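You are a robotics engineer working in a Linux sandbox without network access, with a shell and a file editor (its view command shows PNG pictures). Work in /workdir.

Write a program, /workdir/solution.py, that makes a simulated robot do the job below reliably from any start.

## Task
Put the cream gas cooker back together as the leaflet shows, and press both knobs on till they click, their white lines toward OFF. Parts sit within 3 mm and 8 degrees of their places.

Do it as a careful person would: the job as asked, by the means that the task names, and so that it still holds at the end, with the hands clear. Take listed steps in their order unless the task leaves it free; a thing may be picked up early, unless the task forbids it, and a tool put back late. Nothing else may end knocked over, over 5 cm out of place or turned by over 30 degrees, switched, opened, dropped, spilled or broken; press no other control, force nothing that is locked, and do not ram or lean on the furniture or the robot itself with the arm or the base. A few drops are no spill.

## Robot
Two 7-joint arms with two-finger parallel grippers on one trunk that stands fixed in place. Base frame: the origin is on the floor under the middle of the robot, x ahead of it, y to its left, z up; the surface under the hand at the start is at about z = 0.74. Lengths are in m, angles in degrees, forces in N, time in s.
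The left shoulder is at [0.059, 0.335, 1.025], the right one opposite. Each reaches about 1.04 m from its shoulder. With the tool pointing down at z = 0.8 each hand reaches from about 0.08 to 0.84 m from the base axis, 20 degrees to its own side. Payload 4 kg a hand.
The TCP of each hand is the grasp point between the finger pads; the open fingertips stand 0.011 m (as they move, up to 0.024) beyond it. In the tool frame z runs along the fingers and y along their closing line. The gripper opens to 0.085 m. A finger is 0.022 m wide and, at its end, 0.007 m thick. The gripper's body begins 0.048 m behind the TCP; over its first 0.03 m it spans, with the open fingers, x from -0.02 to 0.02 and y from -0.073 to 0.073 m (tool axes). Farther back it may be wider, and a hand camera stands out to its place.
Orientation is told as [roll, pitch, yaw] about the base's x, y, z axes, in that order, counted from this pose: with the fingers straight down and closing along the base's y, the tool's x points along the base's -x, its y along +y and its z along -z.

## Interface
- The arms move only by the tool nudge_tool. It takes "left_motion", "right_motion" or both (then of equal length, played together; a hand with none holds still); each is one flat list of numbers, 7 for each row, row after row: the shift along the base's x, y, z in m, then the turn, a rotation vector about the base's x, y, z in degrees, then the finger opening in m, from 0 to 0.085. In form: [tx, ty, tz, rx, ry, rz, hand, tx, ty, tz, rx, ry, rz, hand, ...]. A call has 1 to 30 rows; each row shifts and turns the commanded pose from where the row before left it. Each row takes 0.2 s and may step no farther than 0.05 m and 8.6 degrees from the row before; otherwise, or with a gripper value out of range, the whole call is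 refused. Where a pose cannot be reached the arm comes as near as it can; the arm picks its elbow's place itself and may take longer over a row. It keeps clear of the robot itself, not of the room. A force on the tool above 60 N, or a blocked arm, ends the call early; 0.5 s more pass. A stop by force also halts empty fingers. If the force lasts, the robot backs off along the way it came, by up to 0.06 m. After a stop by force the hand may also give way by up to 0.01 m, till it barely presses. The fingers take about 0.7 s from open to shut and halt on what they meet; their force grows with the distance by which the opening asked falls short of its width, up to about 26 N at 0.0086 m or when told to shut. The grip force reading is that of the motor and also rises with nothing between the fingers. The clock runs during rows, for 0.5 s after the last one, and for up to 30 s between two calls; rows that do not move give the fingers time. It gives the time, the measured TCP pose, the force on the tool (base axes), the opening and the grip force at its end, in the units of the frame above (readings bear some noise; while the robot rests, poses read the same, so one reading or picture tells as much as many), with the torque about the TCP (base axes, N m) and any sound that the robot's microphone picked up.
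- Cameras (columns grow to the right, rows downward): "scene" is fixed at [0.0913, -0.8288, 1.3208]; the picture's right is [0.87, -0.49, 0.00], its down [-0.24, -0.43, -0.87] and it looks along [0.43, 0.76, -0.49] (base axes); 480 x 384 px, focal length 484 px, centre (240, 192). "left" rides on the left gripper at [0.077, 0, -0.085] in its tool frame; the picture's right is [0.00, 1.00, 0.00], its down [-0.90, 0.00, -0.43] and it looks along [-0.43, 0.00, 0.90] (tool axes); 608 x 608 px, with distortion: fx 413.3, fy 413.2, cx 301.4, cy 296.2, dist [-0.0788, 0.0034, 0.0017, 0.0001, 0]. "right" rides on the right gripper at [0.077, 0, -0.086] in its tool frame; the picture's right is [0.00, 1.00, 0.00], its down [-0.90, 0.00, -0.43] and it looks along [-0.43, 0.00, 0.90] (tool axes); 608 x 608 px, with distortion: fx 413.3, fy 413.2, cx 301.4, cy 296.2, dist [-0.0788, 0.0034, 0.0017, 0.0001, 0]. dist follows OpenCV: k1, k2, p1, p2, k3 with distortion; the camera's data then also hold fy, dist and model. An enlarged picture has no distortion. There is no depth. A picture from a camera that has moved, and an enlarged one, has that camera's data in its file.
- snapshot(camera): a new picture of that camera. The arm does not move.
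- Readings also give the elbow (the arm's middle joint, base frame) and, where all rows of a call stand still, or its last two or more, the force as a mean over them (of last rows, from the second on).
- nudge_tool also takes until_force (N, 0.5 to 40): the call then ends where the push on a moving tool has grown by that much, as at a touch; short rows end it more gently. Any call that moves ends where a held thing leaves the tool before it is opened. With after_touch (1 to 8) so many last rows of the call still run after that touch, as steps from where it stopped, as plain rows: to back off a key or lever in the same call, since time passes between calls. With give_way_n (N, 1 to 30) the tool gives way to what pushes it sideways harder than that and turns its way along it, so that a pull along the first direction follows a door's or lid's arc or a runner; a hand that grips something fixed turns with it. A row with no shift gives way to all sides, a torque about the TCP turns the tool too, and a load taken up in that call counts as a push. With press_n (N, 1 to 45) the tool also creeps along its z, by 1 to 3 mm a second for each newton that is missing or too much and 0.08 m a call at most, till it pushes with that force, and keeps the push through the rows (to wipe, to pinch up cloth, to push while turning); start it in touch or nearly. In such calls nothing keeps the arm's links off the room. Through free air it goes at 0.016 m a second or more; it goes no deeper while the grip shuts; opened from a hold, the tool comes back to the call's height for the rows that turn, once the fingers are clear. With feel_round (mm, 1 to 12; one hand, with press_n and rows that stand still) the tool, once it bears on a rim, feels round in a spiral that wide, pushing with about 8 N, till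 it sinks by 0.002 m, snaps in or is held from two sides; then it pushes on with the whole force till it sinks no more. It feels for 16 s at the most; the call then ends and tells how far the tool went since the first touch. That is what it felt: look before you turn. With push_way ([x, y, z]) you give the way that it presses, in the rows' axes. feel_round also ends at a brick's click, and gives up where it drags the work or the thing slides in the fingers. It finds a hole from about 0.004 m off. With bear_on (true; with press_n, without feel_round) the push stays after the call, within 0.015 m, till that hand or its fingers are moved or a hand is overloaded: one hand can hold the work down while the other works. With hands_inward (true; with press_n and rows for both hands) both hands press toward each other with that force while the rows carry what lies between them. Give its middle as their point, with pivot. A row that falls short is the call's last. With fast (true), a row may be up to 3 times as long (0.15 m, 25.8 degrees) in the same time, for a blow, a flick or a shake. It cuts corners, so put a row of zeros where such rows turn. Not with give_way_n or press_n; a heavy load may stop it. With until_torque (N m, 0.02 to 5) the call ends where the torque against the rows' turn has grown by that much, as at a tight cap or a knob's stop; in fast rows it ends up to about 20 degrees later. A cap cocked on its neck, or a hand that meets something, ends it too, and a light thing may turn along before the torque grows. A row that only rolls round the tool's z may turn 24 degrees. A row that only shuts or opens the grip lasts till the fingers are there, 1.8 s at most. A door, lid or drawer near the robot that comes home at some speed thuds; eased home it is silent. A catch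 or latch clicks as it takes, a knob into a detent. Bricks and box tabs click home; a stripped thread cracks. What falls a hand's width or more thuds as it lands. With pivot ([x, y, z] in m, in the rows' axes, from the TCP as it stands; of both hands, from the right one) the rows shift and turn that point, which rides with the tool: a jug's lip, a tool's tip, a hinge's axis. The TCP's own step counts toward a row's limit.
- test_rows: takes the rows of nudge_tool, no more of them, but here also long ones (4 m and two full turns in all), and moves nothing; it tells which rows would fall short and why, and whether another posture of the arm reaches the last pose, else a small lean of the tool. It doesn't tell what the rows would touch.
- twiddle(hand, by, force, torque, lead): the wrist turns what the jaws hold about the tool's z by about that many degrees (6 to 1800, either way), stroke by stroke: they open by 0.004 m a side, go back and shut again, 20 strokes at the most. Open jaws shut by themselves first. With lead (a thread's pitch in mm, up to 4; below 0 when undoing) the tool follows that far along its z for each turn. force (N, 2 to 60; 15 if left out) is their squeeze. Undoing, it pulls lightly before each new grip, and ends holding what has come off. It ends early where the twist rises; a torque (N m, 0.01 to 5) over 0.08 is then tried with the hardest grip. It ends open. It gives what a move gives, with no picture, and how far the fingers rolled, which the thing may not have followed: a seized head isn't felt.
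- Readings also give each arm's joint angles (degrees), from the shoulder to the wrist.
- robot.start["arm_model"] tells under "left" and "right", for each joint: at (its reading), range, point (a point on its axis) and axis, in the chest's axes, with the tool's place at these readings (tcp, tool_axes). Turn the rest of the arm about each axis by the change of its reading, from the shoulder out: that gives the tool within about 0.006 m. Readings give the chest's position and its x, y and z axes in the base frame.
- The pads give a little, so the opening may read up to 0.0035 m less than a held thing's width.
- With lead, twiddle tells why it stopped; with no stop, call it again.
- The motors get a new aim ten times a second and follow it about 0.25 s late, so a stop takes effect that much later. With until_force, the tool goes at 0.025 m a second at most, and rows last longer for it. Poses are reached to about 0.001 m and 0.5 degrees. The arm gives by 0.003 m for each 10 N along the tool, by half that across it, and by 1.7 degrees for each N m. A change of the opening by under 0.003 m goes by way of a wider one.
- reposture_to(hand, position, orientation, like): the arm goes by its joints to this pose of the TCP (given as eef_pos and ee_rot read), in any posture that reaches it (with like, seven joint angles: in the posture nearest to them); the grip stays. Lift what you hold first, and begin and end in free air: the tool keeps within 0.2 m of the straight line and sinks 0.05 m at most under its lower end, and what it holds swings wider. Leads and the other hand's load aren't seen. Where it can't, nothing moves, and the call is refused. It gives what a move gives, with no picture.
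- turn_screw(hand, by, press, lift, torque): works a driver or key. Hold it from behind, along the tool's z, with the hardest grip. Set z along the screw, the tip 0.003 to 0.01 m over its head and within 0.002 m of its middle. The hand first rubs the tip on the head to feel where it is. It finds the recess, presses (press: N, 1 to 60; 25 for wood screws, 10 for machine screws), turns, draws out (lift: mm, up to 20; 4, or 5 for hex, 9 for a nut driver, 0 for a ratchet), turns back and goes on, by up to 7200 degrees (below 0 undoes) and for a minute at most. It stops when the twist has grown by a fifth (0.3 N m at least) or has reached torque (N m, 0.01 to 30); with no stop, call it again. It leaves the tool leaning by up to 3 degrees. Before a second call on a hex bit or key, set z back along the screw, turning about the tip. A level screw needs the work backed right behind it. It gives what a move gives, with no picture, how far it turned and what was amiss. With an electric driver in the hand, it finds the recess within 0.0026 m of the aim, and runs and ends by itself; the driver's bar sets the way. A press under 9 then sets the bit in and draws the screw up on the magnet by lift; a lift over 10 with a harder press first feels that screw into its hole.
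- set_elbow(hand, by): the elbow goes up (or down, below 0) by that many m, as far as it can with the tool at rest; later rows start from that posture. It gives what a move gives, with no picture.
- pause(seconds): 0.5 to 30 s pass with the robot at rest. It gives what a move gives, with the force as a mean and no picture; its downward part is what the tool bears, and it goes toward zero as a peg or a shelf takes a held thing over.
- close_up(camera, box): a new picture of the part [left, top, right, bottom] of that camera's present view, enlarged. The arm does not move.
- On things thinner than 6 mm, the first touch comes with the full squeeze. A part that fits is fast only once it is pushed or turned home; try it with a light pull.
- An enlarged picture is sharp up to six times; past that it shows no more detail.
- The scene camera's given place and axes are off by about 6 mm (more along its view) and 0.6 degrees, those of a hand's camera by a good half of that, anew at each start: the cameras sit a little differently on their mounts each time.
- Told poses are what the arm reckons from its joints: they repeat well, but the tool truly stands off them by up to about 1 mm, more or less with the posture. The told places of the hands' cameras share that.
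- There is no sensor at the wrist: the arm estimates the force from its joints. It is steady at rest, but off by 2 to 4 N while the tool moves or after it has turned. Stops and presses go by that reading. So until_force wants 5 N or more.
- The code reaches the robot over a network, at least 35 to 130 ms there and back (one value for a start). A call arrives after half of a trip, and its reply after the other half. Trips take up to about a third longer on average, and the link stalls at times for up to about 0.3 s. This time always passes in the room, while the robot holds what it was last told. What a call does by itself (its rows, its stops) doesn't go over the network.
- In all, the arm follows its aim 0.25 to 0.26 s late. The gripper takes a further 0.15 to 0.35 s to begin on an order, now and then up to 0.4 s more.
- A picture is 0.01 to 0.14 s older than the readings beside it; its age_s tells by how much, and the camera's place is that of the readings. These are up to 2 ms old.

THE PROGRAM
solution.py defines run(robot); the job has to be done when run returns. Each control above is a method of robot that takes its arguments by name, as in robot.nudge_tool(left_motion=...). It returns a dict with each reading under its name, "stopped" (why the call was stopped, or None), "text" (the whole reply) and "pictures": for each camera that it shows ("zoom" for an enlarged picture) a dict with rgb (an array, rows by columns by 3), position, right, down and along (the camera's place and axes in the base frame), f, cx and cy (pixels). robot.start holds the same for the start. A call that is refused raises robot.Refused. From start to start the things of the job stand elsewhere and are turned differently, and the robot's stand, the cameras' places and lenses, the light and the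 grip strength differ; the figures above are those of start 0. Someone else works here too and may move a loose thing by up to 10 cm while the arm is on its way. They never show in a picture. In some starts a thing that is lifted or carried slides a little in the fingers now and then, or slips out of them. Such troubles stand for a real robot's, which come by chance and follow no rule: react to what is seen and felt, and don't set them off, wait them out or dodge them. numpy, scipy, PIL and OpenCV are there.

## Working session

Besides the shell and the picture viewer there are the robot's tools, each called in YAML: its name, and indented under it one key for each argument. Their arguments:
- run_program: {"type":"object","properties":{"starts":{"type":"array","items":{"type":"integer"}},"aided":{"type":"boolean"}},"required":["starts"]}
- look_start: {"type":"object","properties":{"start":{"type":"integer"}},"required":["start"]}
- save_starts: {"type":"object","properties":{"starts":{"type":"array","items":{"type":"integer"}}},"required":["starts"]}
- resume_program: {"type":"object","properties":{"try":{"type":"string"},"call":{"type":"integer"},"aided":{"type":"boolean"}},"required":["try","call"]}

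Start 0 reads:
time: 0.0
left_eef_pos: [0.4651, 0.2807, 1.0334]
left_ee_rot: [-0.1, 0.0, 0.0]
left_contact_force: [0.0, 0.0, 0.0]
left_wrist_torque: [0.0, 0.0, 0.0]
left_gripper_width: 0.0852
left_gripper_force: 0.1
left_joint angles: [-15.1, 17.0, -29.0, 91.0, 8.3, 74.1, 164.9]
left_elbow: [0.1749, 0.3669, 1.428]
right_eef_pos: [0.4444, -0.1157, 1.0739]
right_ee_rot: [0.0, 0.1, 0.0]
right_contact_force: [0.0, 0.0, 0.0]
right_wrist_torque: [0.0, 0.0, 0.0]
right_gripper_width: 0.0852
right_gripper_force: 0.1
right_joint angles: [8.2, 20.7, -30.7, 78.9, 10.4, 83.3, 141.5]
right_elbow: [0.205, -0.3149, 1.4199]
chest position: [-0.0001, 0.0, 1.0249]
chest axes: [[1.0, -0.0002, 0.0], [0.0002, 1.0, 0.0], [0.0, 0.0, 1.0]]
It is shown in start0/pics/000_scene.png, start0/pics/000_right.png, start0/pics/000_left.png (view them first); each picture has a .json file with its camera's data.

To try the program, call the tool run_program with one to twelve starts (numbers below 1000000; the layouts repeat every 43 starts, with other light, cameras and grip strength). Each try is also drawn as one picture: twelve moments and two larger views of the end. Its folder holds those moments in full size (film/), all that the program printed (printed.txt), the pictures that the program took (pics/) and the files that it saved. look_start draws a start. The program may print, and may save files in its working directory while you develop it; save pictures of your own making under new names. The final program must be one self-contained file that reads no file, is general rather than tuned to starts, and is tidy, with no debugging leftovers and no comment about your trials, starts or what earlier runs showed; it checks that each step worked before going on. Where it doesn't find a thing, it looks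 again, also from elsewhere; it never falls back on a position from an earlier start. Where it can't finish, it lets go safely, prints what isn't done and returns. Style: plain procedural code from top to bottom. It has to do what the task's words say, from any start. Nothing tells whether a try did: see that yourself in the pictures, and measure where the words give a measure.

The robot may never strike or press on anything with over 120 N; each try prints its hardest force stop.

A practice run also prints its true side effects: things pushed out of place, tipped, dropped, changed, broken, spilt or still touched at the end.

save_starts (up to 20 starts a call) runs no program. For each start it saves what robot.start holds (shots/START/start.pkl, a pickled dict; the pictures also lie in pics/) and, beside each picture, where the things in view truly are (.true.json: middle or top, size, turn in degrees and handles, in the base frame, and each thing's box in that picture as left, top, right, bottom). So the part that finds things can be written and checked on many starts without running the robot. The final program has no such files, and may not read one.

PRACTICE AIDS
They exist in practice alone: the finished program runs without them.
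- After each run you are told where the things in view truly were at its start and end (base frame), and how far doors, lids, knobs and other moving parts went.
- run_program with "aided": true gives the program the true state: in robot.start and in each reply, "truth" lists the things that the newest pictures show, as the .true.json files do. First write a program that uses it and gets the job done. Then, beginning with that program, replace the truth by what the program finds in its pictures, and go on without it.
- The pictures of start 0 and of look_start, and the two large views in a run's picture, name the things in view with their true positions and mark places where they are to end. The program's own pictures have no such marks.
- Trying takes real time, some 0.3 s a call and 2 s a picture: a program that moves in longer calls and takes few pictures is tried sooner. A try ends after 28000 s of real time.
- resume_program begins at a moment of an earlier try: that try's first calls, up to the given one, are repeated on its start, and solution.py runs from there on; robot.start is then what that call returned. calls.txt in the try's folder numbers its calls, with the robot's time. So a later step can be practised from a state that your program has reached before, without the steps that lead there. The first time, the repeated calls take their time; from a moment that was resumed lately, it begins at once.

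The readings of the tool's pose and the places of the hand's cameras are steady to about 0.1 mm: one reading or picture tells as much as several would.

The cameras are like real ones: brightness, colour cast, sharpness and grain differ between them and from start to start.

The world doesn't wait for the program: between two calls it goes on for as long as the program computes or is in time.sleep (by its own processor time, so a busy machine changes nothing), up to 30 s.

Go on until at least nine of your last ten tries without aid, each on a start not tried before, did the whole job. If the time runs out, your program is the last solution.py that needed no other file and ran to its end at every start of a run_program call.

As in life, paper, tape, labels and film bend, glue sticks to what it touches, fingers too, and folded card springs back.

```bash
cd /workdir; ls -laR . | head -50; cat start0/pics/*.json; nproc; python3 -c "import cv2,scipy,numpy;print(cv2.__version__,scipy.__version__,numpy.__version__)"
```

```text
.:
total 16
drwxr-xr-x  4 agent agent 4096 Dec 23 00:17 .
drwxr-xr-x 22 root  root  4096 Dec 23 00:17 ..
drwxr-xr-x  2 agent agent 4096 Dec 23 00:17 pics
drwxr-xr-x  3 agent agent 4096 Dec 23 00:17 start0

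./pics:
total 8
drwxr-xr-x 2 agent agent 4096 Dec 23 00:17 .
drwxr-xr-x 4 agent agent 4096 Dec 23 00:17 ..

./start0:
total 12
drwxr-xr-x 3 agent agent 4096 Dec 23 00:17 .
drwxr-xr-x 4 agent agent 4096 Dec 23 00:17 ..
drwxr-xr-x 2 agent agent 4096 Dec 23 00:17 pics

./start0/pics:
total 1224
drwxr-xr-x 2 agent agent   4096 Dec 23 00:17 .
drwxr-xr-x 3 agent agent   4096 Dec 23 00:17 ..
-rw-r--r-- 1 agent agent    273 Jan  1  1970 000_left.json
-rw-r--r-- 1 agent agent 454484 Jan  1  1970 000_left.png
-rw-r--r-- 1 agent agent    272 Jan  1  1970 000_right.json
-rw-r--r-- 1 agent agent 494156 Jan  1  1970 000_right.png
-rw-r--r-- 1 agent agent    198 Jan  1  1970 000_scene.json
-rw-r--r-- 1 agent agent 280988 Jan  1  1970 000_scene.png
{"position": [0.3887, 0.2814, 1.1186], "right": [0.001, 1.0, -0.0025], "down": [0.9029, 0.0002, 0.4299], "along": [0.4299, -0.0027, -0.9029], "f": 413.3, "cx": 301.4, "cy": 296.2, "fy": 413.2, "dist": [-0.0788, 0.0034, 0.0017, 0.0001, 0], "model": "radial", "age_s": 0.125}{"position": [0.3685, -0.1161, 1.1593], "right": [0.001, 1.0, 0.0001], "down": [0.904, -0.0009, 0.4275], "along": [0.4275, -0.0003, -0.904], "f": 413.3, "cx": 301.4, "cy": 296.2, "fy": 413.2, "dist": [-0.0788, 0.0034, 0.0017, 0.0001, 0], "model": "radial", "age_s": 0.098}{"position": [0.0913, -0.8288, 1.3208], "right": [0.8701, -0.4929, 0.0], "down": [-0.2418, -0.4267, -0.8715], "along": [0.4296, 0.7582, -0.4905], "f": 484.3, "cx": 240.0, "cy": 192.0, "age_s": 0.13}2
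4.12.0 1.16.1 2.3.5
```

View /workdir/start0/pics/000_scene.png

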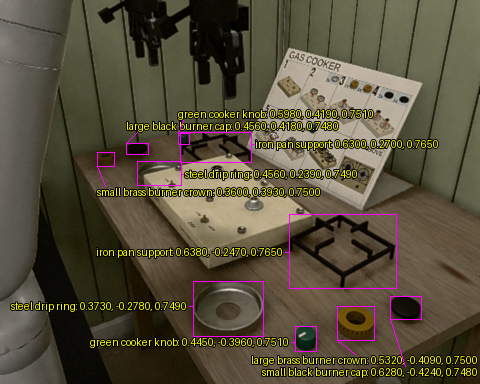

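View /workdir/start0/pics/000_right.png

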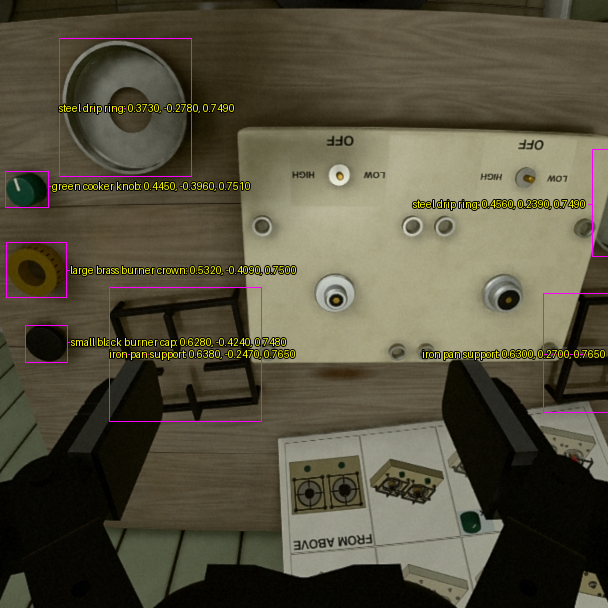

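View /workdir/start0/pics/000_left.png

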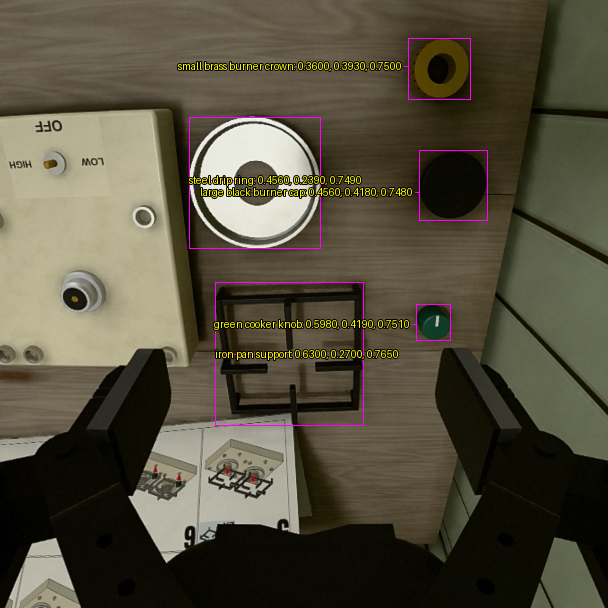

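save_starts:
  starts: [0,1,2,3,4,5,6,7,8,9,10,11,12,13,14,15,16,17,18,19]

```text
shots/0: start.pkl, pics/000_scene.true.json, pics/000_right.true.json, pics/000_left.true.json
shots/1: start.pkl, pics/000_scene.true.json, pics/000_right.true.json, pics/000_left.true.json
shots/2: start.pkl, pics/000_scene.true.json, pics/000_right.true.json, pics/000_left.true.json
shots/3: start.pkl, pics/000_scene.true.json, pics/000_right.true.json, pics/000_left.true.json
shots/4: start.pkl, pics/000_scene.true.json, pics/000_right.true.json, pics/000_left.true.json
shots/5: start.pkl, pics/000_scene.true.json, pics/000_right.true.json, pics/000_left.true.json
shots/6: start.pkl, pics/000_scene.true.json, pics/000_right.true.json, pics/000_left.true.json
shots/7: start.pkl, pics/000_scene.true.json, pics/000_right.true.json, pics/000_left.true.json
shots/8: start.pkl, pics/000_scene.true.json, pics/000_right.true.json, pics/000_left.true.json
shots/9: start.pkl, pics/000_scene.true.json, pics/000_right.true.json, pics/000_left.true.json
shots/10: start.pkl, pics/000_scene.true.json, pics/000_right.true.json, pics/000_left.true.json
shots/11: start.pkl, pics/000_scene.true.json, pics/000_right.true.json, pics/000_left.true.json
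shots/12: start.pkl, pics/000_scene.true.json, pics/000_right.true.json, pics/000_left.true.json
shots/13: start.pkl, pics/000_scene.true.json, pics/000_right.true.json, pics/000_left.true.json
shots/14: start.pkl, pics/000_scene.true.json, pics/000_right.true.json, pics/000_left.true.json
shots/15: start.pkl, pics/000_scene.true.json, pics/000_right.true.json, pics/000_left.true.json
shots/16: start.pkl, pics/000_scene.true.json, pics/000_right.true.json, pics/000_left.true.json
shots/17: start.pkl, pics/000_scene.true.json, pics/000_right.true.json, pics/000_left.true.json
shots/18: start.pkl, pics/000_scene.true.json, pics/000_right.true.json, pics/000_left.true.json
shots/19: start.pkl, pics/000_scene.true.json, pics/000_right.true.json, pics/000_left.true.json
```

look_start:
  start: 1

```text
time: 0.0
left_eef_pos: [0.4514, 0.3029, 1.1127]
left_ee_rot: [0.0, 0.0, 0.0]
left_contact_force: [0.0, 0.0, 0.0]
left_wrist_torque: [0.0, 0.0, 0.0]
left_gripper_width: 0.0853
left_gripper_force: 0.0
left_joint angles: [-21.4, 13.2, -32.8, 81.4, 7.1, 87.5, 168.9]
left_elbow: [0.144, 0.37, 1.4349]
right_eef_pos: [0.4512, -0.0887, 1.0976]
right_ee_rot: [0.0, 0.0, 0.0]
right_contact_force: [0.0, 0.0, 0.0]
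right_wrist_torque: [0.0, 0.0, 0.0]
right_gripper_width: 0.0853
right_gripper_force: 0.0
right_joint angles: [19.0, 21.6, -19.7, 71.5, 7.1, 88.1, 142.4]
right_elbow: [0.2061, -0.2859, 1.4171]
chest position: [-0.0, 0.0001, 1.0246]
chest axes: [[1.0, -0.0002, 0.0], [0.0002, 1.0, 0.0], [0.0, 0.0, 1.0]]
pictures: runs/002_start1/pics/000_scene.png, runs/002_start1/pics/000_right.png, runs/002_start1/pics/000_left.png
```

```bash
cd /workdir; cat shots/0/pics/000_scene.true.json; echo; echo; cat shots/0/pics/000_right.true.json; python3 -c "
import pickle
d=pickle.load(open('shots/0/start.pkl','rb'))
for k,v in d.items():
    if k!='pictures': print(k,repr(v))
for k,v in d['pictures'].items(): print(k,{a:b for a,b in v.items() if a!='rgb'})
"
```

```text
{"time_s": 0.0, "things": [{"name": "steel drip ring", "centre": [0.456, 0.239, 0.749], "size": [0.116, 0.113, 0.018], "yaw": 50.0, "tilt": 0, "foot_top_z": [0.74, 0.758], "box": [137, 161, 181, 185]}, {"name": "large brass burner crown", "centre": [0.532, -0.409, 0.75], "size": [0.056, 0.056, 0.02], "yaw": 61.0, "tilt": 0, "foot_top_z": [0.74, 0.76], "box": [337, 306, 374, 340]}, {"name": "large black burner cap", "centre": [0.456, 0.418, 0.748], "size": [0.06, 0.06, 0.016], "yaw": -123.0, "tilt": 0, "foot_top_z": [0.74, 0.756], "box": [126, 143, 148, 154]}, {"name": "iron pan support", "centre": [0.63, 0.27, 0.765], "size": [0.144, 0.144, 0.051], "yaw": -88.0, "tilt": 0, "foot_top_z": [0.74, 0.791], "box": [180, 132, 251, 162]}, {"name": "steel drip ring", "centre": [0.373, -0.278, 0.749], "size": [0.116, 0.113, 0.018], "yaw": -86.0, "tilt": 0, "foot_top_z": [0.74, 0.758], "box": [193, 281, 263, 336]}, {"name": "small brass burner crown", "centre": [0.36, 0.393, 0.75], "size": [0.044, 0.044, 0.02], "yaw": -47.0, "tilt":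 0, "foot_top_z": [0.74, 0.76], "box": [97, 152, 114, 166]}, {"name": "small black burner cap", "centre": [0.628, -0.424, 0.748], "size": [0.048, 0.048, 0.016], "yaw": -59.0, "tilt": 0, "foot_top_z": [0.74, 0.756], "box": [390, 296, 421, 319]}, {"name": "iron pan support", "centre": [0.638, -0.247, 0.765], "size": [0.144, 0.144, 0.051], "yaw": -173.0, "tilt": 0, "foot_top_z": [0.74, 0.791], "box": [289, 214, 396, 288]}, {"name": "green cooker knob", "centre": [0.598, 0.419, 0.751], "size": [0.032, 0.032, 0.022], "yaw": -87.0, "tilt": 0, "foot_top_z": [0.74, 0.762], "box": [178, 133, 189, 144]}, {"name": "green cooker knob", "centre": [0.445, -0.396, 0.751], "size": [0.032, 0.032, 0.022], "yaw": -85.0, "tilt": 0, "foot_top_z": [0.74, 0.762], "box": [295, 326, 316, 351]}]}

{"time_s": 0.0, "things": [{"name": "steel drip ring", "centre": [0.456, 0.239, 0.749], "size": [0.116, 0.113, 0.018], "yaw": 50.0, "tilt": 0, "foot_top_z": [0.74, 0.758], "box": [592, 149, 629, 256]}, {"name": "large brass burner crown", "centre": [0.532, -0.409, 0.75], "size": [0.056, 0.056, 0.02], "yaw": 61.0, "tilt": 0, "foot_top_z": [0.74, 0.76], "box": [6, 242, 66, 297]}, {"name": "large black burner cap", "centre": [0.456, 0.418, 0.748], "size": [0.06, 0.06, 0.016], "yaw": -123.0, "tilt": 0, "foot_top_z": [0.74, 0.756]}, {"name": "iron pan support", "centre": [0.63, 0.27, 0.765], "size": [0.144, 0.144, 0.051], "yaw": -88.0, "tilt": 0, "foot_top_z": [0.74, 0.791], "box": [543, 293, 629, 412]}, {"name": "steel drip ring", "centre": [0.373, -0.278, 0.749], "size": [0.116, 0.113, 0.018], "yaw": -86.0, "tilt": 0, "foot_top_z": [0.74, 0.758], "box": [59, 38, 191, 176]}, {"name": "small brass burner crown", "centre": [0.36, 0.393, 0.75], "size": [0.044, 0.044, 0.02], "yaw": -47.0, "tilt": 0, "foot_top_z":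 [0.74, 0.76]}, {"name": "small black burner cap", "centre": [0.628, -0.424, 0.748], "size": [0.048, 0.048, 0.016], "yaw": -59.0, "tilt": 0, "foot_top_z": [0.74, 0.756], "box": [25, 325, 67, 362]}, {"name": "iron pan support", "centre": [0.638, -0.247, 0.765], "size": [0.144, 0.144, 0.051], "yaw": -173.0, "tilt": 0, "foot_top_z": [0.74, 0.791], "box": [109, 287, 261, 421]}, {"name": "green cooker knob", "centre": [0.598, 0.419, 0.751], "size": [0.032, 0.032, 0.022], "yaw": -87.0, "tilt": 0, "foot_top_z": [0.74, 0.762]}, {"name": "green cooker knob", "centre": [0.445, -0.396, 0.751], "size": [0.032, 0.032, 0.022], "yaw": -85.0, "tilt": 0, "foot_top_z": [0.74, 0.762], "box": [5, 171, 48, 207]}]}stopped None
text 'time: 0.0\nleft_eef_pos: [0.4651, 0.2807, 1.0334]\nleft_ee_rot: [-0.1, 0.0, 0.0]\nleft_contact_force: [0.0, 0.0, 0.0]\nleft_wrist_torque: [0.0, 0.0, 0.0]\nleft_gripper_width: 0.0852\nleft_gripper_force: 0.1\nleft_joint angles: [-15.1, 17.0, -29.0, 91.0, 8.3, 74.1, 164.9]\nleft_elbow: [0.1749, 0.3669, 1.428]\nright_eef_pos: [0.4444, -0.1157, 1.0739]\nright_ee_rot: [0.0, 0.1, 0.0]\nright_contact_force: [0.0, 0.0, 0.0]\nright_wrist_torque: [0.0, 0.0, 0.0]\nright_gripper_width: 0.0852\nright_gripper_force: 0.1\nright_joint angles: [8.2, 20.7, -30.7, 78.9, 10.4, 83.3, 141.5]\nright_elbow: [0.205, -0.3149, 1.4199]\nchest position: [-0.0001, 0.0, 1.0249]\nchest axes: [[1.0, -0.0002, 0.0], [0.0002, 1.0, 0.0], [0.0, 0.0, 1.0]]'
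time 0.0
left_eef_pos [0.4651, 0.2807, 1.0334]
left_ee_rot [-0.1, 0.0, 0.0]
left_contact_force [0.0, 0.0, 0.0]
left_wrist_torque [0.0, 0.0, 0.0]
left_gripper_width 0.0852
left_gripper_force 0.1
left_joint angles [-15.1, 17.0, -29.0, 91.0, 8.3, 74.1, 164.9]
left_elbow [0.1749, 0.3669, 1.428]
right_eef_pos [0.4444, -0.1157, 1.0739]
right_ee_rot [0.0, 0.1, 0.0]
right_contact_force [0.0, 0.0, 0.0]
right_wrist_torque [0.0, 0.0, 0.0]
right_gripper_width 0.0852
right_gripper_force 0.1
right_joint angles [8.2, 20.7, -30.7, 78.9, 10.4, 83.3, 141.5]
right_elbow [0.205, -0.3149, 1.4199]
chest position [-0.0001, 0.0, 1.0249]
chest axes [[1.0, -0.0002, 0.0], [0.0002, 1.0, 0.0], [0.0, 0.0, 1.0]]
arm_model {'left': {'at': [-15.11, 17.02, -28.98, 91.02, 8.33, 74.08, 164.93], 'range': [[-175.0, 175.0], [-126.0, 126.0], [-175.0, 175.0], [2.0, 145.0], [-175.0, 175.0], [-117.0, 117.0], [-175.0, 175.0]], 'point': [[0.06, 0.33, -0.1284], [0.0586, 0.3352, 0.0], [0.1164, 0.3574, 0.2012], [0.1745, 0.3673, 0.4032], [0.3666, 0.3088, 0.3472], [0.465, 0.2821, 0.3183], [0.465, 0.2815, 0.1508]], 'axis': [[0.0, 0.0, -1.0], [-0.2607, 0.9654, 0.0], [0.2826, 0.0763, 0.9562], [0.2191, 0.9653, -0.1418], [0.9287, -0.251, -0.2732], [0.2602, 0.9656, -0.0024], [0.0004, -0.0026, -1.0]], 'slides': [False, False, False, False, False, False, False], 'tcp': [0.465, 0.2811, 0.0088], 'tool_axes': [[-1.0, 0.0003, -0.0004], [0.0003, 1.0, -0.0026], [0.0004, -0.0026, -1.0]]}, 'right': {'at': [8.25, 20.7, -30.68, 78.93, 10.39, 83.29, 141.45], 'range': [[-175.0, 175.0], [-126.0, 126.0], [-175.0, 175.0], [2.0, 145.0], [-175.0, 175.0], [-117.0, 117.0], [-175.0, 175.0]], 'point': [[0.06, -0.33, -0.1284], [0.0608, -0.3353, 0.0], [0.1353, -0.331, 0.1968], [0.2051, -0.3153, 0.3948], [0.3632, -0.1814, 0.3712], [0.4454, -0.1158, 0.3586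], [0.4449, -0.1156, 0.1912]], 'axis': [[0.0, 0.0, 1.0], [-0.1434, 0.9897, 0.0], [-0.3498, -0.0507, -0.9355], [-0.5957, 0.7827, 0.1803], [-0.7768, -0.6185, 0.1186], [-0.6227, 0.7824, 0.0013], [0.0022, 0.0001, 1.0]], 'slides': [False, False, False, False, False, False, False], 'tcp': [0.4446, -0.1157, 0.0491], 'tool_axes': [[-1.0, 0.0005, 0.0022], [0.0005, 1.0, -0.0001], [-0.0022, -0.0001, -1.0]]}}
scene {'position': array([ 0.0913, -0.8288,  1.3208]), 'right': array([ 0.8701, -0.4929,  0.    ]), 'down': array([-0.2418, -0.4267, -0.8715]), 'along': array([ 0.4296,  0.7582, -0.4905]), 'f': 484.3, 'cx': 240.0, 'cy': 192.0, 'age_s': 0.13}
right {'position': array([ 0.3685, -0.1161,  1.1593]), 'right': array([1.e-03, 1.e+00, 1.e-04]), 'down': array([ 9.040e-01, -9.000e-04,  4.275e-01]), 'along': array([ 4.275e-01, -3.000e-04, -9.040e-01]), 'f': 413.3, 'cx': 301.4, 'cy': 296.2, 'fy': 413.2, 'dist': array([-0.0788,  0.0034,  0.0017,  0.0001,  0.    ]), 'model': 'radial', 'age_s': 0.098}
left {'position': array([0.3887, 0.2814, 1.1186]), 'right': array([ 0.001 ,  1.    , -0.0025]), 'down': array([9.029e-01, 2.000e-04, 4.299e-01]), 'along': array([ 0.4299, -0.0027, -0.9029]), 'f': 413.3, 'cx': 301.4, 'cy': 296.2, 'fy': 413.2, 'dist': array([-0.0788,  0.0034,  0.0017,  0.0001,  0.    ]), 'model': 'radial', 'age_s': 0.125}
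```

save_starts:
  starts: [20,21,22,23,24,25,26,27,28,29,30,31,32,33,34,35,36,37,38,39]

```text
shots/20: start.pkl, pics/000_scene.true.json, pics/000_right.true.json, pics/000_left.true.json
shots/21: start.pkl, pics/000_scene.true.json, pics/000_right.true.json, pics/000_left.true.json
shots/22: start.pkl, pics/000_scene.true.json, pics/000_right.true.json, pics/000_left.true.json
shots/23: start.pkl, pics/000_scene.true.json, pics/000_right.true.json, pics/000_left.true.json
shots/24: start.pkl, pics/000_scene.true.json, pics/000_right.true.json, pics/000_left.true.json
shots/25: start.pkl, pics/000_scene.true.json, pics/000_right.true.json, pics/000_left.true.json
shots/26: start.pkl, pics/000_scene.true.json, pics/000_right.true.json, pics/000_left.true.json
shots/27: start.pkl, pics/000_scene.true.json, pics/000_right.true.json, pics/000_left.true.json
shots/28: start.pkl, pics/000_scene.true.json, pics/000_right.true.json, pics/000_left.true.json
shots/29: start.pkl, pics/000_scene.true.json, pics/000_right.true.json, pics/000_left.true.json
shots/30: start.pkl, pics/000_scene.true.json, pics/000_right.true.json, pics/000_left.true.json
shots/31: start.pkl, pics/000_scene.true.json, pics/000_right.true.json, pics/000_left.true.json
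shots/32: start.pkl, pics/000_scene.true.json, pics/000_right.true.json, pics/000_left.true.json
shots/33: start.pkl, pics/000_scene.true.json, pics/000_right.true.json, pics/000_left.true.json
shots/34: start.pkl, pics/000_scene.true.json, pics/000_right.true.json, pics/000_left.true.json
shots/35: start.pkl, pics/000_scene.true.json, pics/000_right.true.json, pics/000_left.true.json
shots/36: start.pkl, pics/000_scene.true.json, pics/000_right.true.json, pics/000_left.true.json
shots/37: start.pkl, pics/000_scene.true.json, pics/000_right.true.json, pics/000_left.true.json
shots/38: start.pkl, pics/000_scene.true.json, pics/000_right.true.json, pics/000_left.true.json
shots/39: start.pkl, pics/000_scene.true.json, pics/000_right.true.json, pics/000_left.true.json
```

save_starts:
  starts: [40,41,42]

```text
shots/40: start.pkl, pics/000_scene.true.json, pics/000_right.true.json, pics/000_left.true.json
shots/41: start.pkl, pics/000_scene.true.json, pics/000_right.true.json, pics/000_left.true.json
shots/42: start.pkl, pics/000_scene.true.json, pics/000_right.true.json, pics/000_left.true.json
```

View /workdir/runs/002_start1/pics/000_right.png

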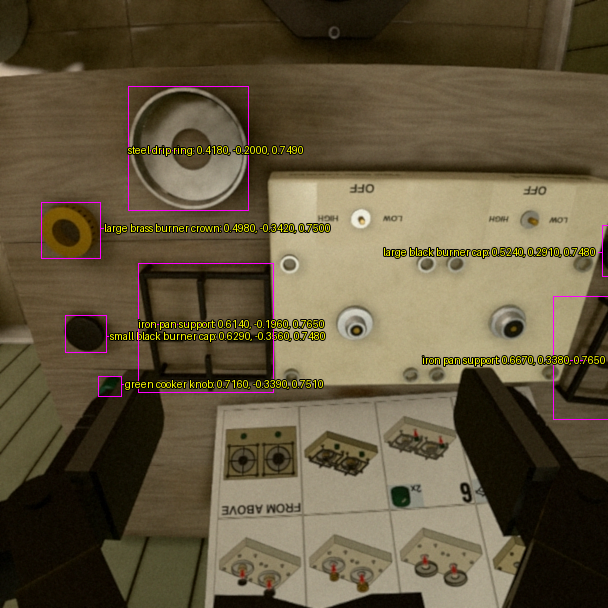

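```bash
cd /workdir; mkdir -p dev; cat > dev/mont.py <<'E'
import pickle,json,numpy as np,cv2
for s in range(43):
    d=pickle.load(open(f'shots/{s}/start.pkl','rb'))
    th={}
    for c in ('scene','left','right'):
        for t in json.load(open(f'shots/{s}/pics/000_{c}.true.json'))['things']:
            th[(t['name'],tuple(t['centre']))]=t
    print(s,d['left_eef_pos'],d['right_eef_pos'],len(th),np.round(d['pictures']['scene']['position'],2))
    if s<43:
        print('    ',' | '.join(f"{''.join(w[0] for w in t['name'].split())} {t['centre'][0]:.2f} {t['centre'][1]:.2f} {t['yaw']:.0f}"+(f" T{t['tilt']}" if t['tilt'] else '') for k,t in sorted(th.items())), sorted(set(t['foot_top_z'][0] for t in th.values())))
    if s<6: print('    ',[t['size'] for k,t in sorted(th.items())])
for k in range(4):
    rows=[]
    for r in range(4):
        row=[]
        for c in range(3):
            s=min(k*12+r*3+c,42)
            d=pickle.load(open(f'shots/{s}/start.pkl','rb'))
            for cam in('right','left'):
                im=cv2.resize(d['pictures'][cam]['rgb'][:,:,::-1],(320,320),interpolation=cv2.INTER_AREA)
                cv2.putText(im,str(s),(5,20),0,.7,(0,255,255),2)
                row.append(im)
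        rows.append(np.hstack(row))
    cv2.imwrite(f'dev/m{k}.png',np.vstack(rows))
E
python3 dev/mont.py
```

```text
0 [0.4651, 0.2807, 1.0334] [0.4444, -0.1157, 1.0739] 10 [ 0.09 -0.83  1.32]
     gck 0.45 -0.40 -85 | gck 0.60 0.42 -87 | ips 0.63 0.27 -88 | ips 0.64 -0.25 -173 | lbbc 0.46 0.42 -123 | lbbc 0.53 -0.41 61 | sbbc 0.63 -0.42 -59 | sbbc 0.36 0.39 -47 | sdr 0.37 -0.28 -86 | sdr 0.46 0.24 50 [0.74]
     [[0.032, 0.032, 0.022], [0.032, 0.032, 0.022], [0.144, 0.144, 0.051], [0.144, 0.144, 0.051], [0.06, 0.06, 0.016], [0.056, 0.056, 0.02], [0.048, 0.048, 0.016], [0.044, 0.044, 0.02], [0.116, 0.113, 0.018], [0.116, 0.113, 0.018]]
1 [0.4514, 0.3029, 1.1127] [0.4512, -0.0887, 1.0976] 10 [ 0.17 -0.84  1.24]
     gck 0.72 -0.34 43 | gck 0.76 0.46 -66 | ips 0.61 -0.20 -1 | ips 0.67 0.34 171 | lbbc 0.52 0.29 -25 | lbbc 0.50 -0.34 142 | sbbc 0.63 -0.36 -147 | sbbc 0.47 0.46 12 | sdr 0.41 0.35 0 | sdr 0.42 -0.20 12 [0.74]
     [[0.032, 0.032, 0.022], [0.032, 0.032, 0.022], [0.144, 0.144, 0.051], [0.144, 0.144, 0.051], [0.06, 0.06, 0.016], [0.056, 0.056, 0.02], [0.048, 0.048, 0.016], [0.044, 0.044, 0.02], [0.116, 0.113, 0.018], [0.116, 0.113, 0.018]]
2 [0.4157, 0.1972, 1.1027] [0.5169, -0.1668, 1.0205] 10 [ 0.09 -0.83  1.22]
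     gck 0.63 0.41 -154 | gck 0.81 -0.34 124 | ips 0.62 0.26 -81 | ips 0.68 -0.30 -166 | lbbc 0.50 0.41 169 | lbbc 0.43 -0.41 -21 | sbbc 0.53 -0.43 56 | sbbc 0.39 0.03 -168 | sdr 0.43 0.27 -78 | sdr 0.48 -0.26 51 [0.74]
     [[0.032, 0.032, 0.022], [0.032, 0.032, 0.022], [0.144, 0.144, 0.051], [0.144, 0.144, 0.051], [0.06, 0.06, 0.016], [0.056, 0.056, 0.02], [0.048, 0.048, 0.016], [0.044, 0.044, 0.02], [0.116, 0.113, 0.018], [0.116, 0.113, 0.018]]
3 [0.4537, 0.3002, 1.0447] [0.4508, -0.0912, 1.1031] 10 [ 0.42 -0.91  1.09]
     gck 0.60 0.47 140 | gck 0.70 -0.38 -7 | ips 0.63 -0.22 -82 | ips 0.64 0.31 -97 | lbbc 0.52 0.47 179 | lbbc 0.44 -0.37 42 | sbbc 0.60 -0.37 -117 | sbbc 0.44 0.47 -152 | sdr 0.43 0.28 98 | sdr 0.45 -0.23 148 [0.74]
     [[0.032, 0.032, 0.022], [0.032, 0.032, 0.022], [0.144, 0.144, 0.051], [0.144, 0.144, 0.051], [0.06, 0.06, 0.016], [0.056, 0.056, 0.02], [0.048, 0.048, 0.016], [0.044, 0.044, 0.02], [0.116, 0.113, 0.018], [0.116, 0.113, 0.018]]
4 [0.5268, 0.3662, 1.0417] [0.4488, -0.0972, 1.1084] 10 [ 0.06 -0.77  1.17]
     gck 0.57 0.48 -67 | gck 0.63 -0.34 -28 | ips 0.60 0.35 103 | ips 0.67 -0.22 -90 | lbbc 0.41 0.19 62 | lbbc 0.43 -0.34 -130 | sbbc 0.52 -0.32 -72 | sbbc 0.49 0.48 69 | sdr 0.43 0.37 -174 | sdr 0.46 -0.18 -135 [0.74]
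     [[0.032, 0.032, 0.022], [0.032, 0.032, 0.022], [0.144, 0.144, 0.051], [0.144, 0.144, 0.051], [0.06, 0.06, 0.016], [0.056, 0.056, 0.02], [0.048, 0.048, 0.016], [0.044, 0.044, 0.02], [0.116, 0.113, 0.018], [0.116, 0.113, 0.018]]
5 [0.4173, 0.193, 1.1112] [0.4413, -0.1295, 1.0854] 10 [ 0.23 -0.87  1.2 ]
     gck 0.58 0.41 151 | gck 0.62 -0.23 -101 | ips 0.72 0.26 -6 | ips 0.77 -0.31 -170 | lbbc 0.86 0.29 -87 | lbbc 0.40 -0.38 75 | sbbc 0.62 -0.30 -146 | sbbc 0.58 0.30 -105 | sdr 0.47 0.30 -92 | sdr 0.48 -0.25 -79 [0.74]
     [[0.032, 0.032, 0.022], [0.032, 0.032, 0.022], [0.144, 0.144, 0.051], [0.144, 0.144, 0.051], [0.06, 0.06, 0.016], [0.056, 0.056, 0.02], [0.048, 0.048, 0.016], [0.044, 0.044, 0.02], [0.116, 0.113, 0.018], [0.116, 0.113, 0.018]]
6 [0.4765, 0.4079, 1.0957] [0.3747, -0.0343, 1.0348] 10 [ 0.12 -1.22  1.24]
     gck 0.44 0.44 -38 | gck 0.60 -0.35 177 | ips 0.56 -0.21 -81 | ips 0.63 0.30 -108 | lbbc 0.53 0.46 -112 | lbbc 0.45 -0.40 131 | sbbc 0.69 -0.35 158 | sbbc 0.35 0.42 35 | sdr 0.39 -0.23 -5 | sdr 0.42 0.30 -22 [0.74]
7 [0.4784, 0.2578, 1.0804] [0.437, -0.1433, 1.065] 10 [-0.06 -1.21  1.25]
     gck 0.60 -0.43 21 | gck 0.76 0.38 -50 | ips 0.63 -0.27 -91 | ips 0.68 0.25 -178 | lbbc 0.63 0.39 -62 | lbbc 0.40 0.04 85 | sbbc 0.81 -0.42 -57 | sbbc 0.44 0.45 118 | sdr 0.45 -0.24 8 | sdr 0.48 0.23 -111 [0.74]
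8 [0.4944, 0.3313, 1.0336] [0.4462, -0.1099, 1.1075] 10 [ 0.1  -0.86  1.22]
     gck 0.43 -0.44 -38 | gck 0.66 0.45 -34 | ips 0.72 -0.25 -65 | ips 0.72 0.30 -80 | lbbc 0.48 0.44 159 | lbbc 0.80 -0.43 -4 | sbbc 0.58 -0.41 168 | sbbc 0.44 0.13 -134 | sdr 0.52 0.26 1 | sdr 0.53 -0.26 -89 [0.74]
9 [0.4862, 0.242, 1.0467] [0.4434, -0.1212, 1.0692] 10 [ 0.08 -0.89  1.17]
     gck 0.43 0.33 -32 | gck 0.81 -0.43 -137 | ips 0.67 0.29 173 | ips 0.69 -0.27 -92 | lbbc 0.66 0.43 38 | lbbc 0.54 -0.36 -114 | sbbc 0.64 -0.41 74 | sbbc 0.54 0.41 106 | sdr 0.46 0.22 -24 | sdr 0.47 -0.24 86 [0.74]
10 [0.5382, 0.4438, 1.0378] [0.3723, -0.0521, 1.0663] 10 [ 0.24 -0.87  1.09]
     gck 0.54 -0.39 -3 | gck 0.72 0.37 -110 | ips 0.58 -0.22 -85 | ips 0.59 0.33 -88 | lbbc 0.46 0.43 -140 | lbbc 0.34 -0.35 -175 | sbbc 0.44 -0.38 -97 | sbbc 0.32 0.47 26 | sdr 0.35 -0.20 149 | sdr 0.41 0.28 165 [0.74]
11 [0.4019, 0.223, 1.1141] [0.5256, -0.1381, 1.0118] 11 [ 0.   -0.77  1.22]
     cl 0.90 0.04 -94 | gck 0.74 0.33 122 | gck 0.76 -0.37 81 | ips 0.60 0.26 -83 | ips 0.64 -0.28 -87 | lbbc 0.59 0.41 -158 | lbbc 0.49 -0.38 38 | sbbc 0.57 -0.41 -89 | sbbc 0.51 0.41 -17 | sdr 0.42 0.26 13 | sdr 0.46 -0.23 172 [0.74]
12 [0.4841, 0.2463, 1.0325] [0.4361, -0.1449, 1.1139] 10 [ 0.31 -0.89  1.19]
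     gck 0.76 -0.44 40 | gck 0.81 0.40 0 | ips 0.73 -0.26 -23 | ips 0.76 0.26 -106 | lbbc 0.63 0.44 -106 | lbbc 0.58 -0.42 176 | sbbc 0.68 -0.42 171 | sbbc 0.55 0.38 157 | sdr 0.54 -0.24 -118 | sdr 0.55 0.24 -67 [0.74]
13 [0.4568, 0.294, 1.0306] [0.4455, -0.1112, 1.0482] 11 [ 0.07 -0.83  1.13]
     cl 0.78 -0.05 -95 | gck 0.31 0.40 -19 | gck 0.44 -0.29 51 | ips 0.55 0.31 -79 | ips 0.56 -0.25 -79 | lbbc 0.40 0.43 138 | lbbc 0.32 -0.37 -64 | sbbc 0.48 -0.39 -97 | sbbc 0.31 0.11 -146 | sdr 0.32 -0.21 180 | sdr 0.34 0.28 -99 [0.74]
14 [0.4922, 0.3258, 1.0752] [0.445, -0.1123, 1.0366] 10 [ 0.17 -0.85  1.14]
     gck 0.45 -0.38 52 | gck 0.59 0.47 96 | ips 0.65 0.31 -79 | ips 0.68 -0.22 -104 | lbbc 0.47 0.47 -106 | lbbc 0.85 -0.21 -27 | sbbc 0.55 -0.33 172 | sbbc 0.40 0.43 -100 | sdr 0.44 -0.28 -169 | sdr 0.46 0.29 113 [0.74]
15 [0.4807, 0.2537, 1.0154] [0.4513, -0.087, 1.0831] 10 [ 0.07 -0.78  1.26]
     gck 0.64 -0.34 -172 | gck 0.87 0.42 -122 | ips 0.74 0.28 177 | ips 0.79 -0.30 -4 | lbbc 0.65 0.42 -106 | lbbc 0.45 -0.43 -81 | sbbc 0.62 -0.40 -9 | sbbc 0.61 0.24 -17 | sdr 0.51 0.22 90 | sdr 0.54 -0.23 -164 [0.74]
16 [0.452, 0.3002, 1.067] [0.4549, -0.0665, 1.0548] 10 [ 0.07 -1.15  1.42]
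     gck 0.50 0.42 -58 | gck 0.57 -0.42 12 | ips 0.62 0.29 -72 | ips 0.63 -0.24 -87 | lbbc 0.41 0.43 -96 | lbbc 0.38 -0.38 -154 | sbbc 0.48 -0.43 113 | sbbc 0.33 0.37 30 | sdr 0.36 -0.26 -90 | sdr 0.43 0.32 -93 [0.74]
17 [0.5139, 0.3592, 1.0467] [0.5219, -0.1505, 1.0277] 10 [ 0.15 -0.33  2.17]
     gck 0.66 -0.41 65 | gck 0.81 0.41 -54 | ips 0.72 -0.27 -173 | ips 0.73 0.26 -17 | lbbc 0.59 0.42 -90 | lbbc 0.54 -0.41 -125 | sbbc 0.78 -0.43 61 | sbbc 0.50 0.41 10 | sdr 0.51 0.28 23 | sdr 0.54 -0.24 -143 [0.74]
18 [0.5097, 0.3657, 1.0122] [0.4416, -0.1277, 1.0606] 10 [ 0.08 -0.82  1.33]
     gck 0.43 0.35 -99 | gck 0.63 -0.43 19 | ips 0.57 -0.28 -61 | ips 0.64 0.29 -85 | lbbc 0.56 0.44 -113 | lbbc 0.51 -0.43 -17 | sbbc 0.71 -0.39 -169 | sbbc 0.36 0.35 -135 | sdr 0.38 -0.26 98 | sdr 0.42 0.24 -83 [0.74]
19 [0.4687, 0.2749, 1.0218] [0.4488, -0.099, 1.0383] 9 [ 0.19 -0.77  1.28]
     gck 0.46 -0.34 164 | ips 0.68 0.34 -104 | ips 0.70 -0.24 180 | lbbc 0.55 0.49 85 | lbbc 0.53 -0.33 179 | sbbc 0.61 -0.36 63 | sbbc 0.41 0.41 -72 | sdr 0.45 -0.20 -62 | sdr 0.47 0.29 -170 [0.74]
20 [0.4774, 0.2596, 1.0709] [0.3731, -0.0507, 1.0476] 10 [ 0.07 -0.78  1.15]
     gck 0.37 -0.32 67 | gck 0.68 0.42 -2 | ips 0.65 -0.23 -177 | ips 0.66 0.30 -103 | lbbc 0.57 0.44 -87 | lbbc 0.46 -0.36 63 | sbbc 0.61 -0.38 15 | sbbc 0.45 0.44 -27 | sdr 0.42 -0.22 -91 | sdr 0.46 0.29 172 [0.74]
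21 [0.459, 0.2901, 1.0274] [0.4364, -0.1457, 1.0884] 10 [ 0.06 -1.16  1.32]
     gck 0.81 0.42 109 | gck 0.88 -0.27 -14 | ips 0.69 0.24 87 | ips 0.73 -0.26 -69 | lbbc 0.63 0.38 55 | lbbc 0.52 -0.38 54 | sbbc 0.70 -0.42 -62 | sbbc 0.47 0.40 -171 | sdr 0.50 0.26 -105 | sdr 0.52 -0.24 59 [0.74]
22 [0.4778, 0.2587, 1.0164] [0.4388, -0.1367, 1.0475] 10 [-0.02 -0.74  1.1 ]
     gck 0.67 -0.41 -171 | gck 0.79 0.41 -12 | ips 0.74 -0.27 -68 | ips 0.75 0.27 155 | lbbc 0.66 0.43 128 | lbbc 0.57 -0.39 -141 | sbbc 0.48 -0.43 -23 | sbbc 0.56 0.43 145 | sdr 0.54 0.28 -95 | sdr 0.55 -0.26 -13 [0.74]
23 [0.4726, 0.2669, 1.0606] [0.4521, -0.0835, 1.1135] 10 [-0.06 -1.16  1.27]
     gck 0.36 -0.32 -87 | gck 0.72 0.42 -58 | ips 0.62 0.29 108 | ips 0.65 -0.27 0 | lbbc 0.51 0.44 -94 | lbbc 0.57 -0.44 -95 | sbbc 0.46 -0.42 134 | sbbc 0.41 0.13 56 | sdr 0.43 0.29 -86 | sdr 0.49 -0.30 -89 [0.74]
24 [0.488, 0.2392, 1.0237] [0.4399, -0.1337, 1.0653] 10 [ 0.47 -0.93  1.24]
     gck 0.72 0.42 -179 | gck 0.81 -0.45 6 | ips 0.75 0.25 -99 | ips 0.79 -0.30 -77 | lbbc 0.63 0.44 2 | lbbc 0.53 -0.40 -151 | sbbc 0.64 -0.39 -49 | sbbc 0.53 0.43 148 | sdr 0.55 0.28 -91 | sdr 0.59 -0.28 -173 [0.74]
25 [0.3996, 0.2275, 1.1052] [0.4517, -0.088, 1.053] 10 [ 0.31 -0.92  1.29]
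     gck 0.34 0.35 -73 | gck 0.50 -0.41 111 | ips 0.59 -0.26 -74 | ips 0.63 0.31 -96 | lbbc 0.47 0.44 -17 | lbbc 0.66 -0.42 158 | sbbc 0.41 -0.41 -127 | sbbc 0.33 0.09 -92 | sdr 0.37 -0.26 -92 | sdr 0.44 0.27 172 [0.74]
26 [0.5111, 0.3636, 1.0281] [0.5253, -0.1394, 1.031] 10 [-0.05 -1.06  1.35]
     gck 0.45 -0.40 -178 | gck 0.78 0.40 -21 | ips 0.68 -0.26 -78 | ips 0.73 0.26 -69 | lbbc 0.58 0.44 22 | lbbc 0.53 -0.41 148 | sbbc 0.82 -0.32 -108 | sbbc 0.45 0.41 -50 | sdr 0.50 -0.27 173 | sdr 0.55 0.25 165 [0.74]
27 [0.4824, 0.25, 1.0654] [0.4497, -0.0961, 1.0518] 10 [ 0.11 -0.79  1.26]
     gck 0.48 -0.47 -85 | gck 0.74 0.41 -53 | ips 0.71 -0.36 15 | ips 0.72 0.27 -94 | lbbc 0.63 0.42 -83 | lbbc 0.50 -0.39 -21 | sbbc 0.73 -0.21 -158 | sbbc 0.49 0.36 83 | sdr 0.52 -0.27 -91 | sdr 0.52 0.23 136 [0.74]
28 [0.4799, 0.4035, 1.1066] [0.3744, -0.0432, 1.1029] 10 [ 0.27 -0.83  1.2 ]
     gck 0.46 -0.39 -162 | gck 0.68 0.48 43 | ips 0.64 -0.27 -94 | ips 0.69 0.34 82 | lbbc 0.52 0.45 31 | lbbc 0.41 -0.08 152 | sbbc 0.74 -0.12 41 | sbbc 0.43 0.46 47 | sdr 0.45 -0.23 -41 | sdr 0.47 0.29 -147 [0.74]
29 [0.4993, 0.3792, 1.014] [0.3739, -0.0424, 1.0713] 11 [ 0.15 -0.8   1.24]
     cl 0.84 0.16 -90 | gck 0.38 0.44 76 | gck 0.76 -0.30 -105 | ips 0.61 0.31 -112 | ips 0.62 -0.21 -77 | lbbc 0.52 0.46 89 | lbbc 0.40 -0.36 -28 | sbbc 0.57 -0.36 56 | sbbc 0.63 0.46 42 | sdr 0.41 -0.21 -123 | sdr 0.41 0.31 174 [0.74]
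30 [0.4266, 0.1711, 1.0731] [0.4945, -0.2259, 1.0189] 10 [-0.34 -0.51  1.24]
     gck 0.65 0.07 -30 | gck 0.65 -0.12 120 | ips 0.57 0.30 -102 | ips 0.61 -0.27 -97 | lbbc 0.39 0.41 26 | lbbc 0.56 -0.40 99 | sbbc 0.69 -0.41 -57 | sbbc 0.54 0.44 162 | sdr 0.40 0.27 -180 | sdr 0.42 -0.33 82 [0.74]
31 [0.4795, 0.2548, 1.0307] [0.4396, -0.134, 1.0764] 10 [ 0.19 -0.87  1.23]
     gck 0.74 0.41 156 | gck 0.80 -0.39 91 | ips 0.66 -0.26 13 | ips 0.72 0.28 -85 | lbbc 0.58 0.42 -108 | lbbc 0.59 -0.43 2 | sbbc 0.47 -0.41 53 | sbbc 0.47 0.46 -142 | sdr 0.47 -0.28 101 | sdr 0.52 0.30 180 [0.74]
32 [0.4049, 0.2174, 1.1052] [0.4431, -0.123, 1.0974] 10 [-0.01 -0.85  1.19]
     gck 0.49 -0.44 -164 | gck 0.66 0.45 64 | ips 0.57 -0.27 -8 | ips 0.58 0.30 -88 | lbbc 0.48 0.43 -158 | lbbc 0.37 -0.45 -164 | sbbc 0.62 -0.41 64 | sbbc 0.37 0.42 -177 | sdr 0.39 -0.27 29 | sdr 0.39 0.30 -37 [0.74]
33 [0.4489, 0.3071, 1.0726] [0.4471, -0.1089, 1.0532] 10 [ 0.15 -0.81  1.21]
     gck 0.40 0.48 166 | gck 0.74 -0.38 -131 | ips 0.68 -0.20 15 | ips 0.70 0.29 -89 | lbbc 0.53 0.46 -58 | lbbc 0.46 -0.34 2 | sbbc 0.58 -0.34 -147 | sbbc 0.40 0.42 -107 | sdr 0.50 -0.20 -2 | sdr 0.52 0.31 77 [0.74]
34 [0.478, 0.2601, 1.078] [0.4459, -0.1116, 1.0344] 11 [ 0.26 -0.89  1.23]
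     cl 0.84 -0.03 -94 | gck 0.59 0.42 92 | gck 0.71 -0.28 13 | ips 0.57 -0.27 -85 | ips 0.63 0.25 -98 | lbbc 0.67 0.43 -19 | lbbc 0.35 -0.39 95 | sbbc 0.48 -0.41 -178 | sbbc 0.43 0.42 -49 | sdr 0.39 -0.26 169 | sdr 0.39 0.28 -66 [0.74]
35 [0.4937, 0.3404, 1.0699] [0.5192, -0.1596, 1.019] 10 [ 0.12 -0.83  1.14]
     gck 0.52 -0.36 -29 | gck 0.74 0.37 -9 | ips 0.72 0.25 -109 | ips 0.74 -0.29 -88 | lbbc 0.61 0.39 160 | lbbc 0.48 -0.45 17 | sbbc 0.61 -0.42 109 | sbbc 0.44 -0.01 -93 | sdr 0.48 0.32 -92 | sdr 0.51 -0.24 114 [0.74]
36 [0.5231, 0.3457, 1.0102] [0.4347, -0.15, 1.0938] 10 [-0.03 -1.51  1.64]
     gck 0.69 -0.41 7 | gck 0.72 0.41 -51 | ips 0.60 -0.26 -80 | ips 0.63 0.25 151 | lbbc 0.53 0.41 152 | lbbc 0.36 -0.03 170 | sbbc 0.53 -0.43 -8 | sbbc 0.38 0.39 175 | sdr 0.39 0.27 180 | sdr 0.40 -0.39 143 [0.74]
37 [0.4616, 0.2876, 1.0687] [0.4503, -0.0896, 1.1101] 10 [-0.01 -1.09  1.47]
     gck 0.69 -0.39 -69 | gck 0.71 0.48 61 | ips 0.64 -0.21 -104 | ips 0.67 0.34 88 | lbbc 0.52 0.45 60 | lbbc 0.42 -0.42 -37 | sbbc 0.52 -0.35 -28 | sbbc 0.41 0.48 129 | sdr 0.45 -0.20 -84 | sdr 0.45 0.31 -55 [0.74]
38 [0.52, 0.3507, 1.0258] [0.3732, -0.0496, 1.1121] 10 [ 0.05 -0.71  1.24]
     gck 0.48 -0.32 -118 | gck 0.61 0.47 -34 | ips 0.62 0.31 -86 | ips 0.68 -0.21 -81 | lbbc 0.80 0.42 134 | lbbc 0.39 -0.36 -169 | sbbc 0.68 -0.35 -11 | sbbc 0.39 0.44 37 | sdr 0.45 0.29 55 | sdr 0.47 -0.18 -114 [0.74]
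39 [0.4877, 0.2387, 1.0063] [0.5331, -0.1048, 1.0081] 10 [-0.01 -0.89  1.16]
     cl 0.88 0.12 -91 | gck 0.67 0.41 -20 | ips 0.59 0.27 -90 | ips 0.65 -0.27 -93 | lbbc 0.76 0.45 152 | lbbc 0.82 -0.45 177 | sbbc 0.65 -0.40 -124 | sbbc 0.71 0.20 104 | sdr 0.43 0.29 -81 | sdr 0.46 -0.30 -109 [0.74]
40 [0.4926, 0.2295, 1.0668] [0.4319, -0.1586, 1.0969] 10 [ 0.22 -0.9   1.31]
     gck 0.52 0.44 28 | gck 0.72 -0.47 -29 | ips 0.65 0.30 -70 | ips 0.66 -0.30 -100 | lbbc 0.61 0.45 8 | lbbc 0.80 -0.35 2 | sbbc 0.57 -0.44 175 | sbbc 0.79 0.39 -22 | sdr 0.42 -0.34 -172 | sdr 0.48 0.28 84 [0.74]
41 [0.4523, 0.3011, 1.0914] [0.5268, -0.133, 1.0215] 11 [-0.02 -0.86  1.19]
     cl 0.86 -0.05 -90 | gck 0.71 -0.11 58 | gck 0.75 0.34 -104 | ips 0.60 -0.27 156 | ips 0.63 0.25 -78 | lbbc 0.46 0.40 30 | lbbc 0.65 -0.45 178 | sbbc 0.55 -0.43 -39 | sbbc 0.36 0.41 9 | sdr 0.36 -0.25 154 | sdr 0.46 0.26 11 [0.74]
42 [0.508, 0.4213, 1.028] [0.4512, -0.0904, 1.1109] 10 [ 0.2  -0.86  1.18]
     gck 0.49 0.48 24 | gck 0.76 -0.36 7 | ips 0.61 -0.22 -81 | ips 0.64 0.32 24 | lbbc 0.57 0.47 -8 | lbbc 0.42 -0.34 26 | sbbc 0.57 -0.35 73 | sbbc 0.41 0.42 -39 | sdr 0.42 -0.21 107 | sdr 0.43 0.28 -15 [0.74]
```

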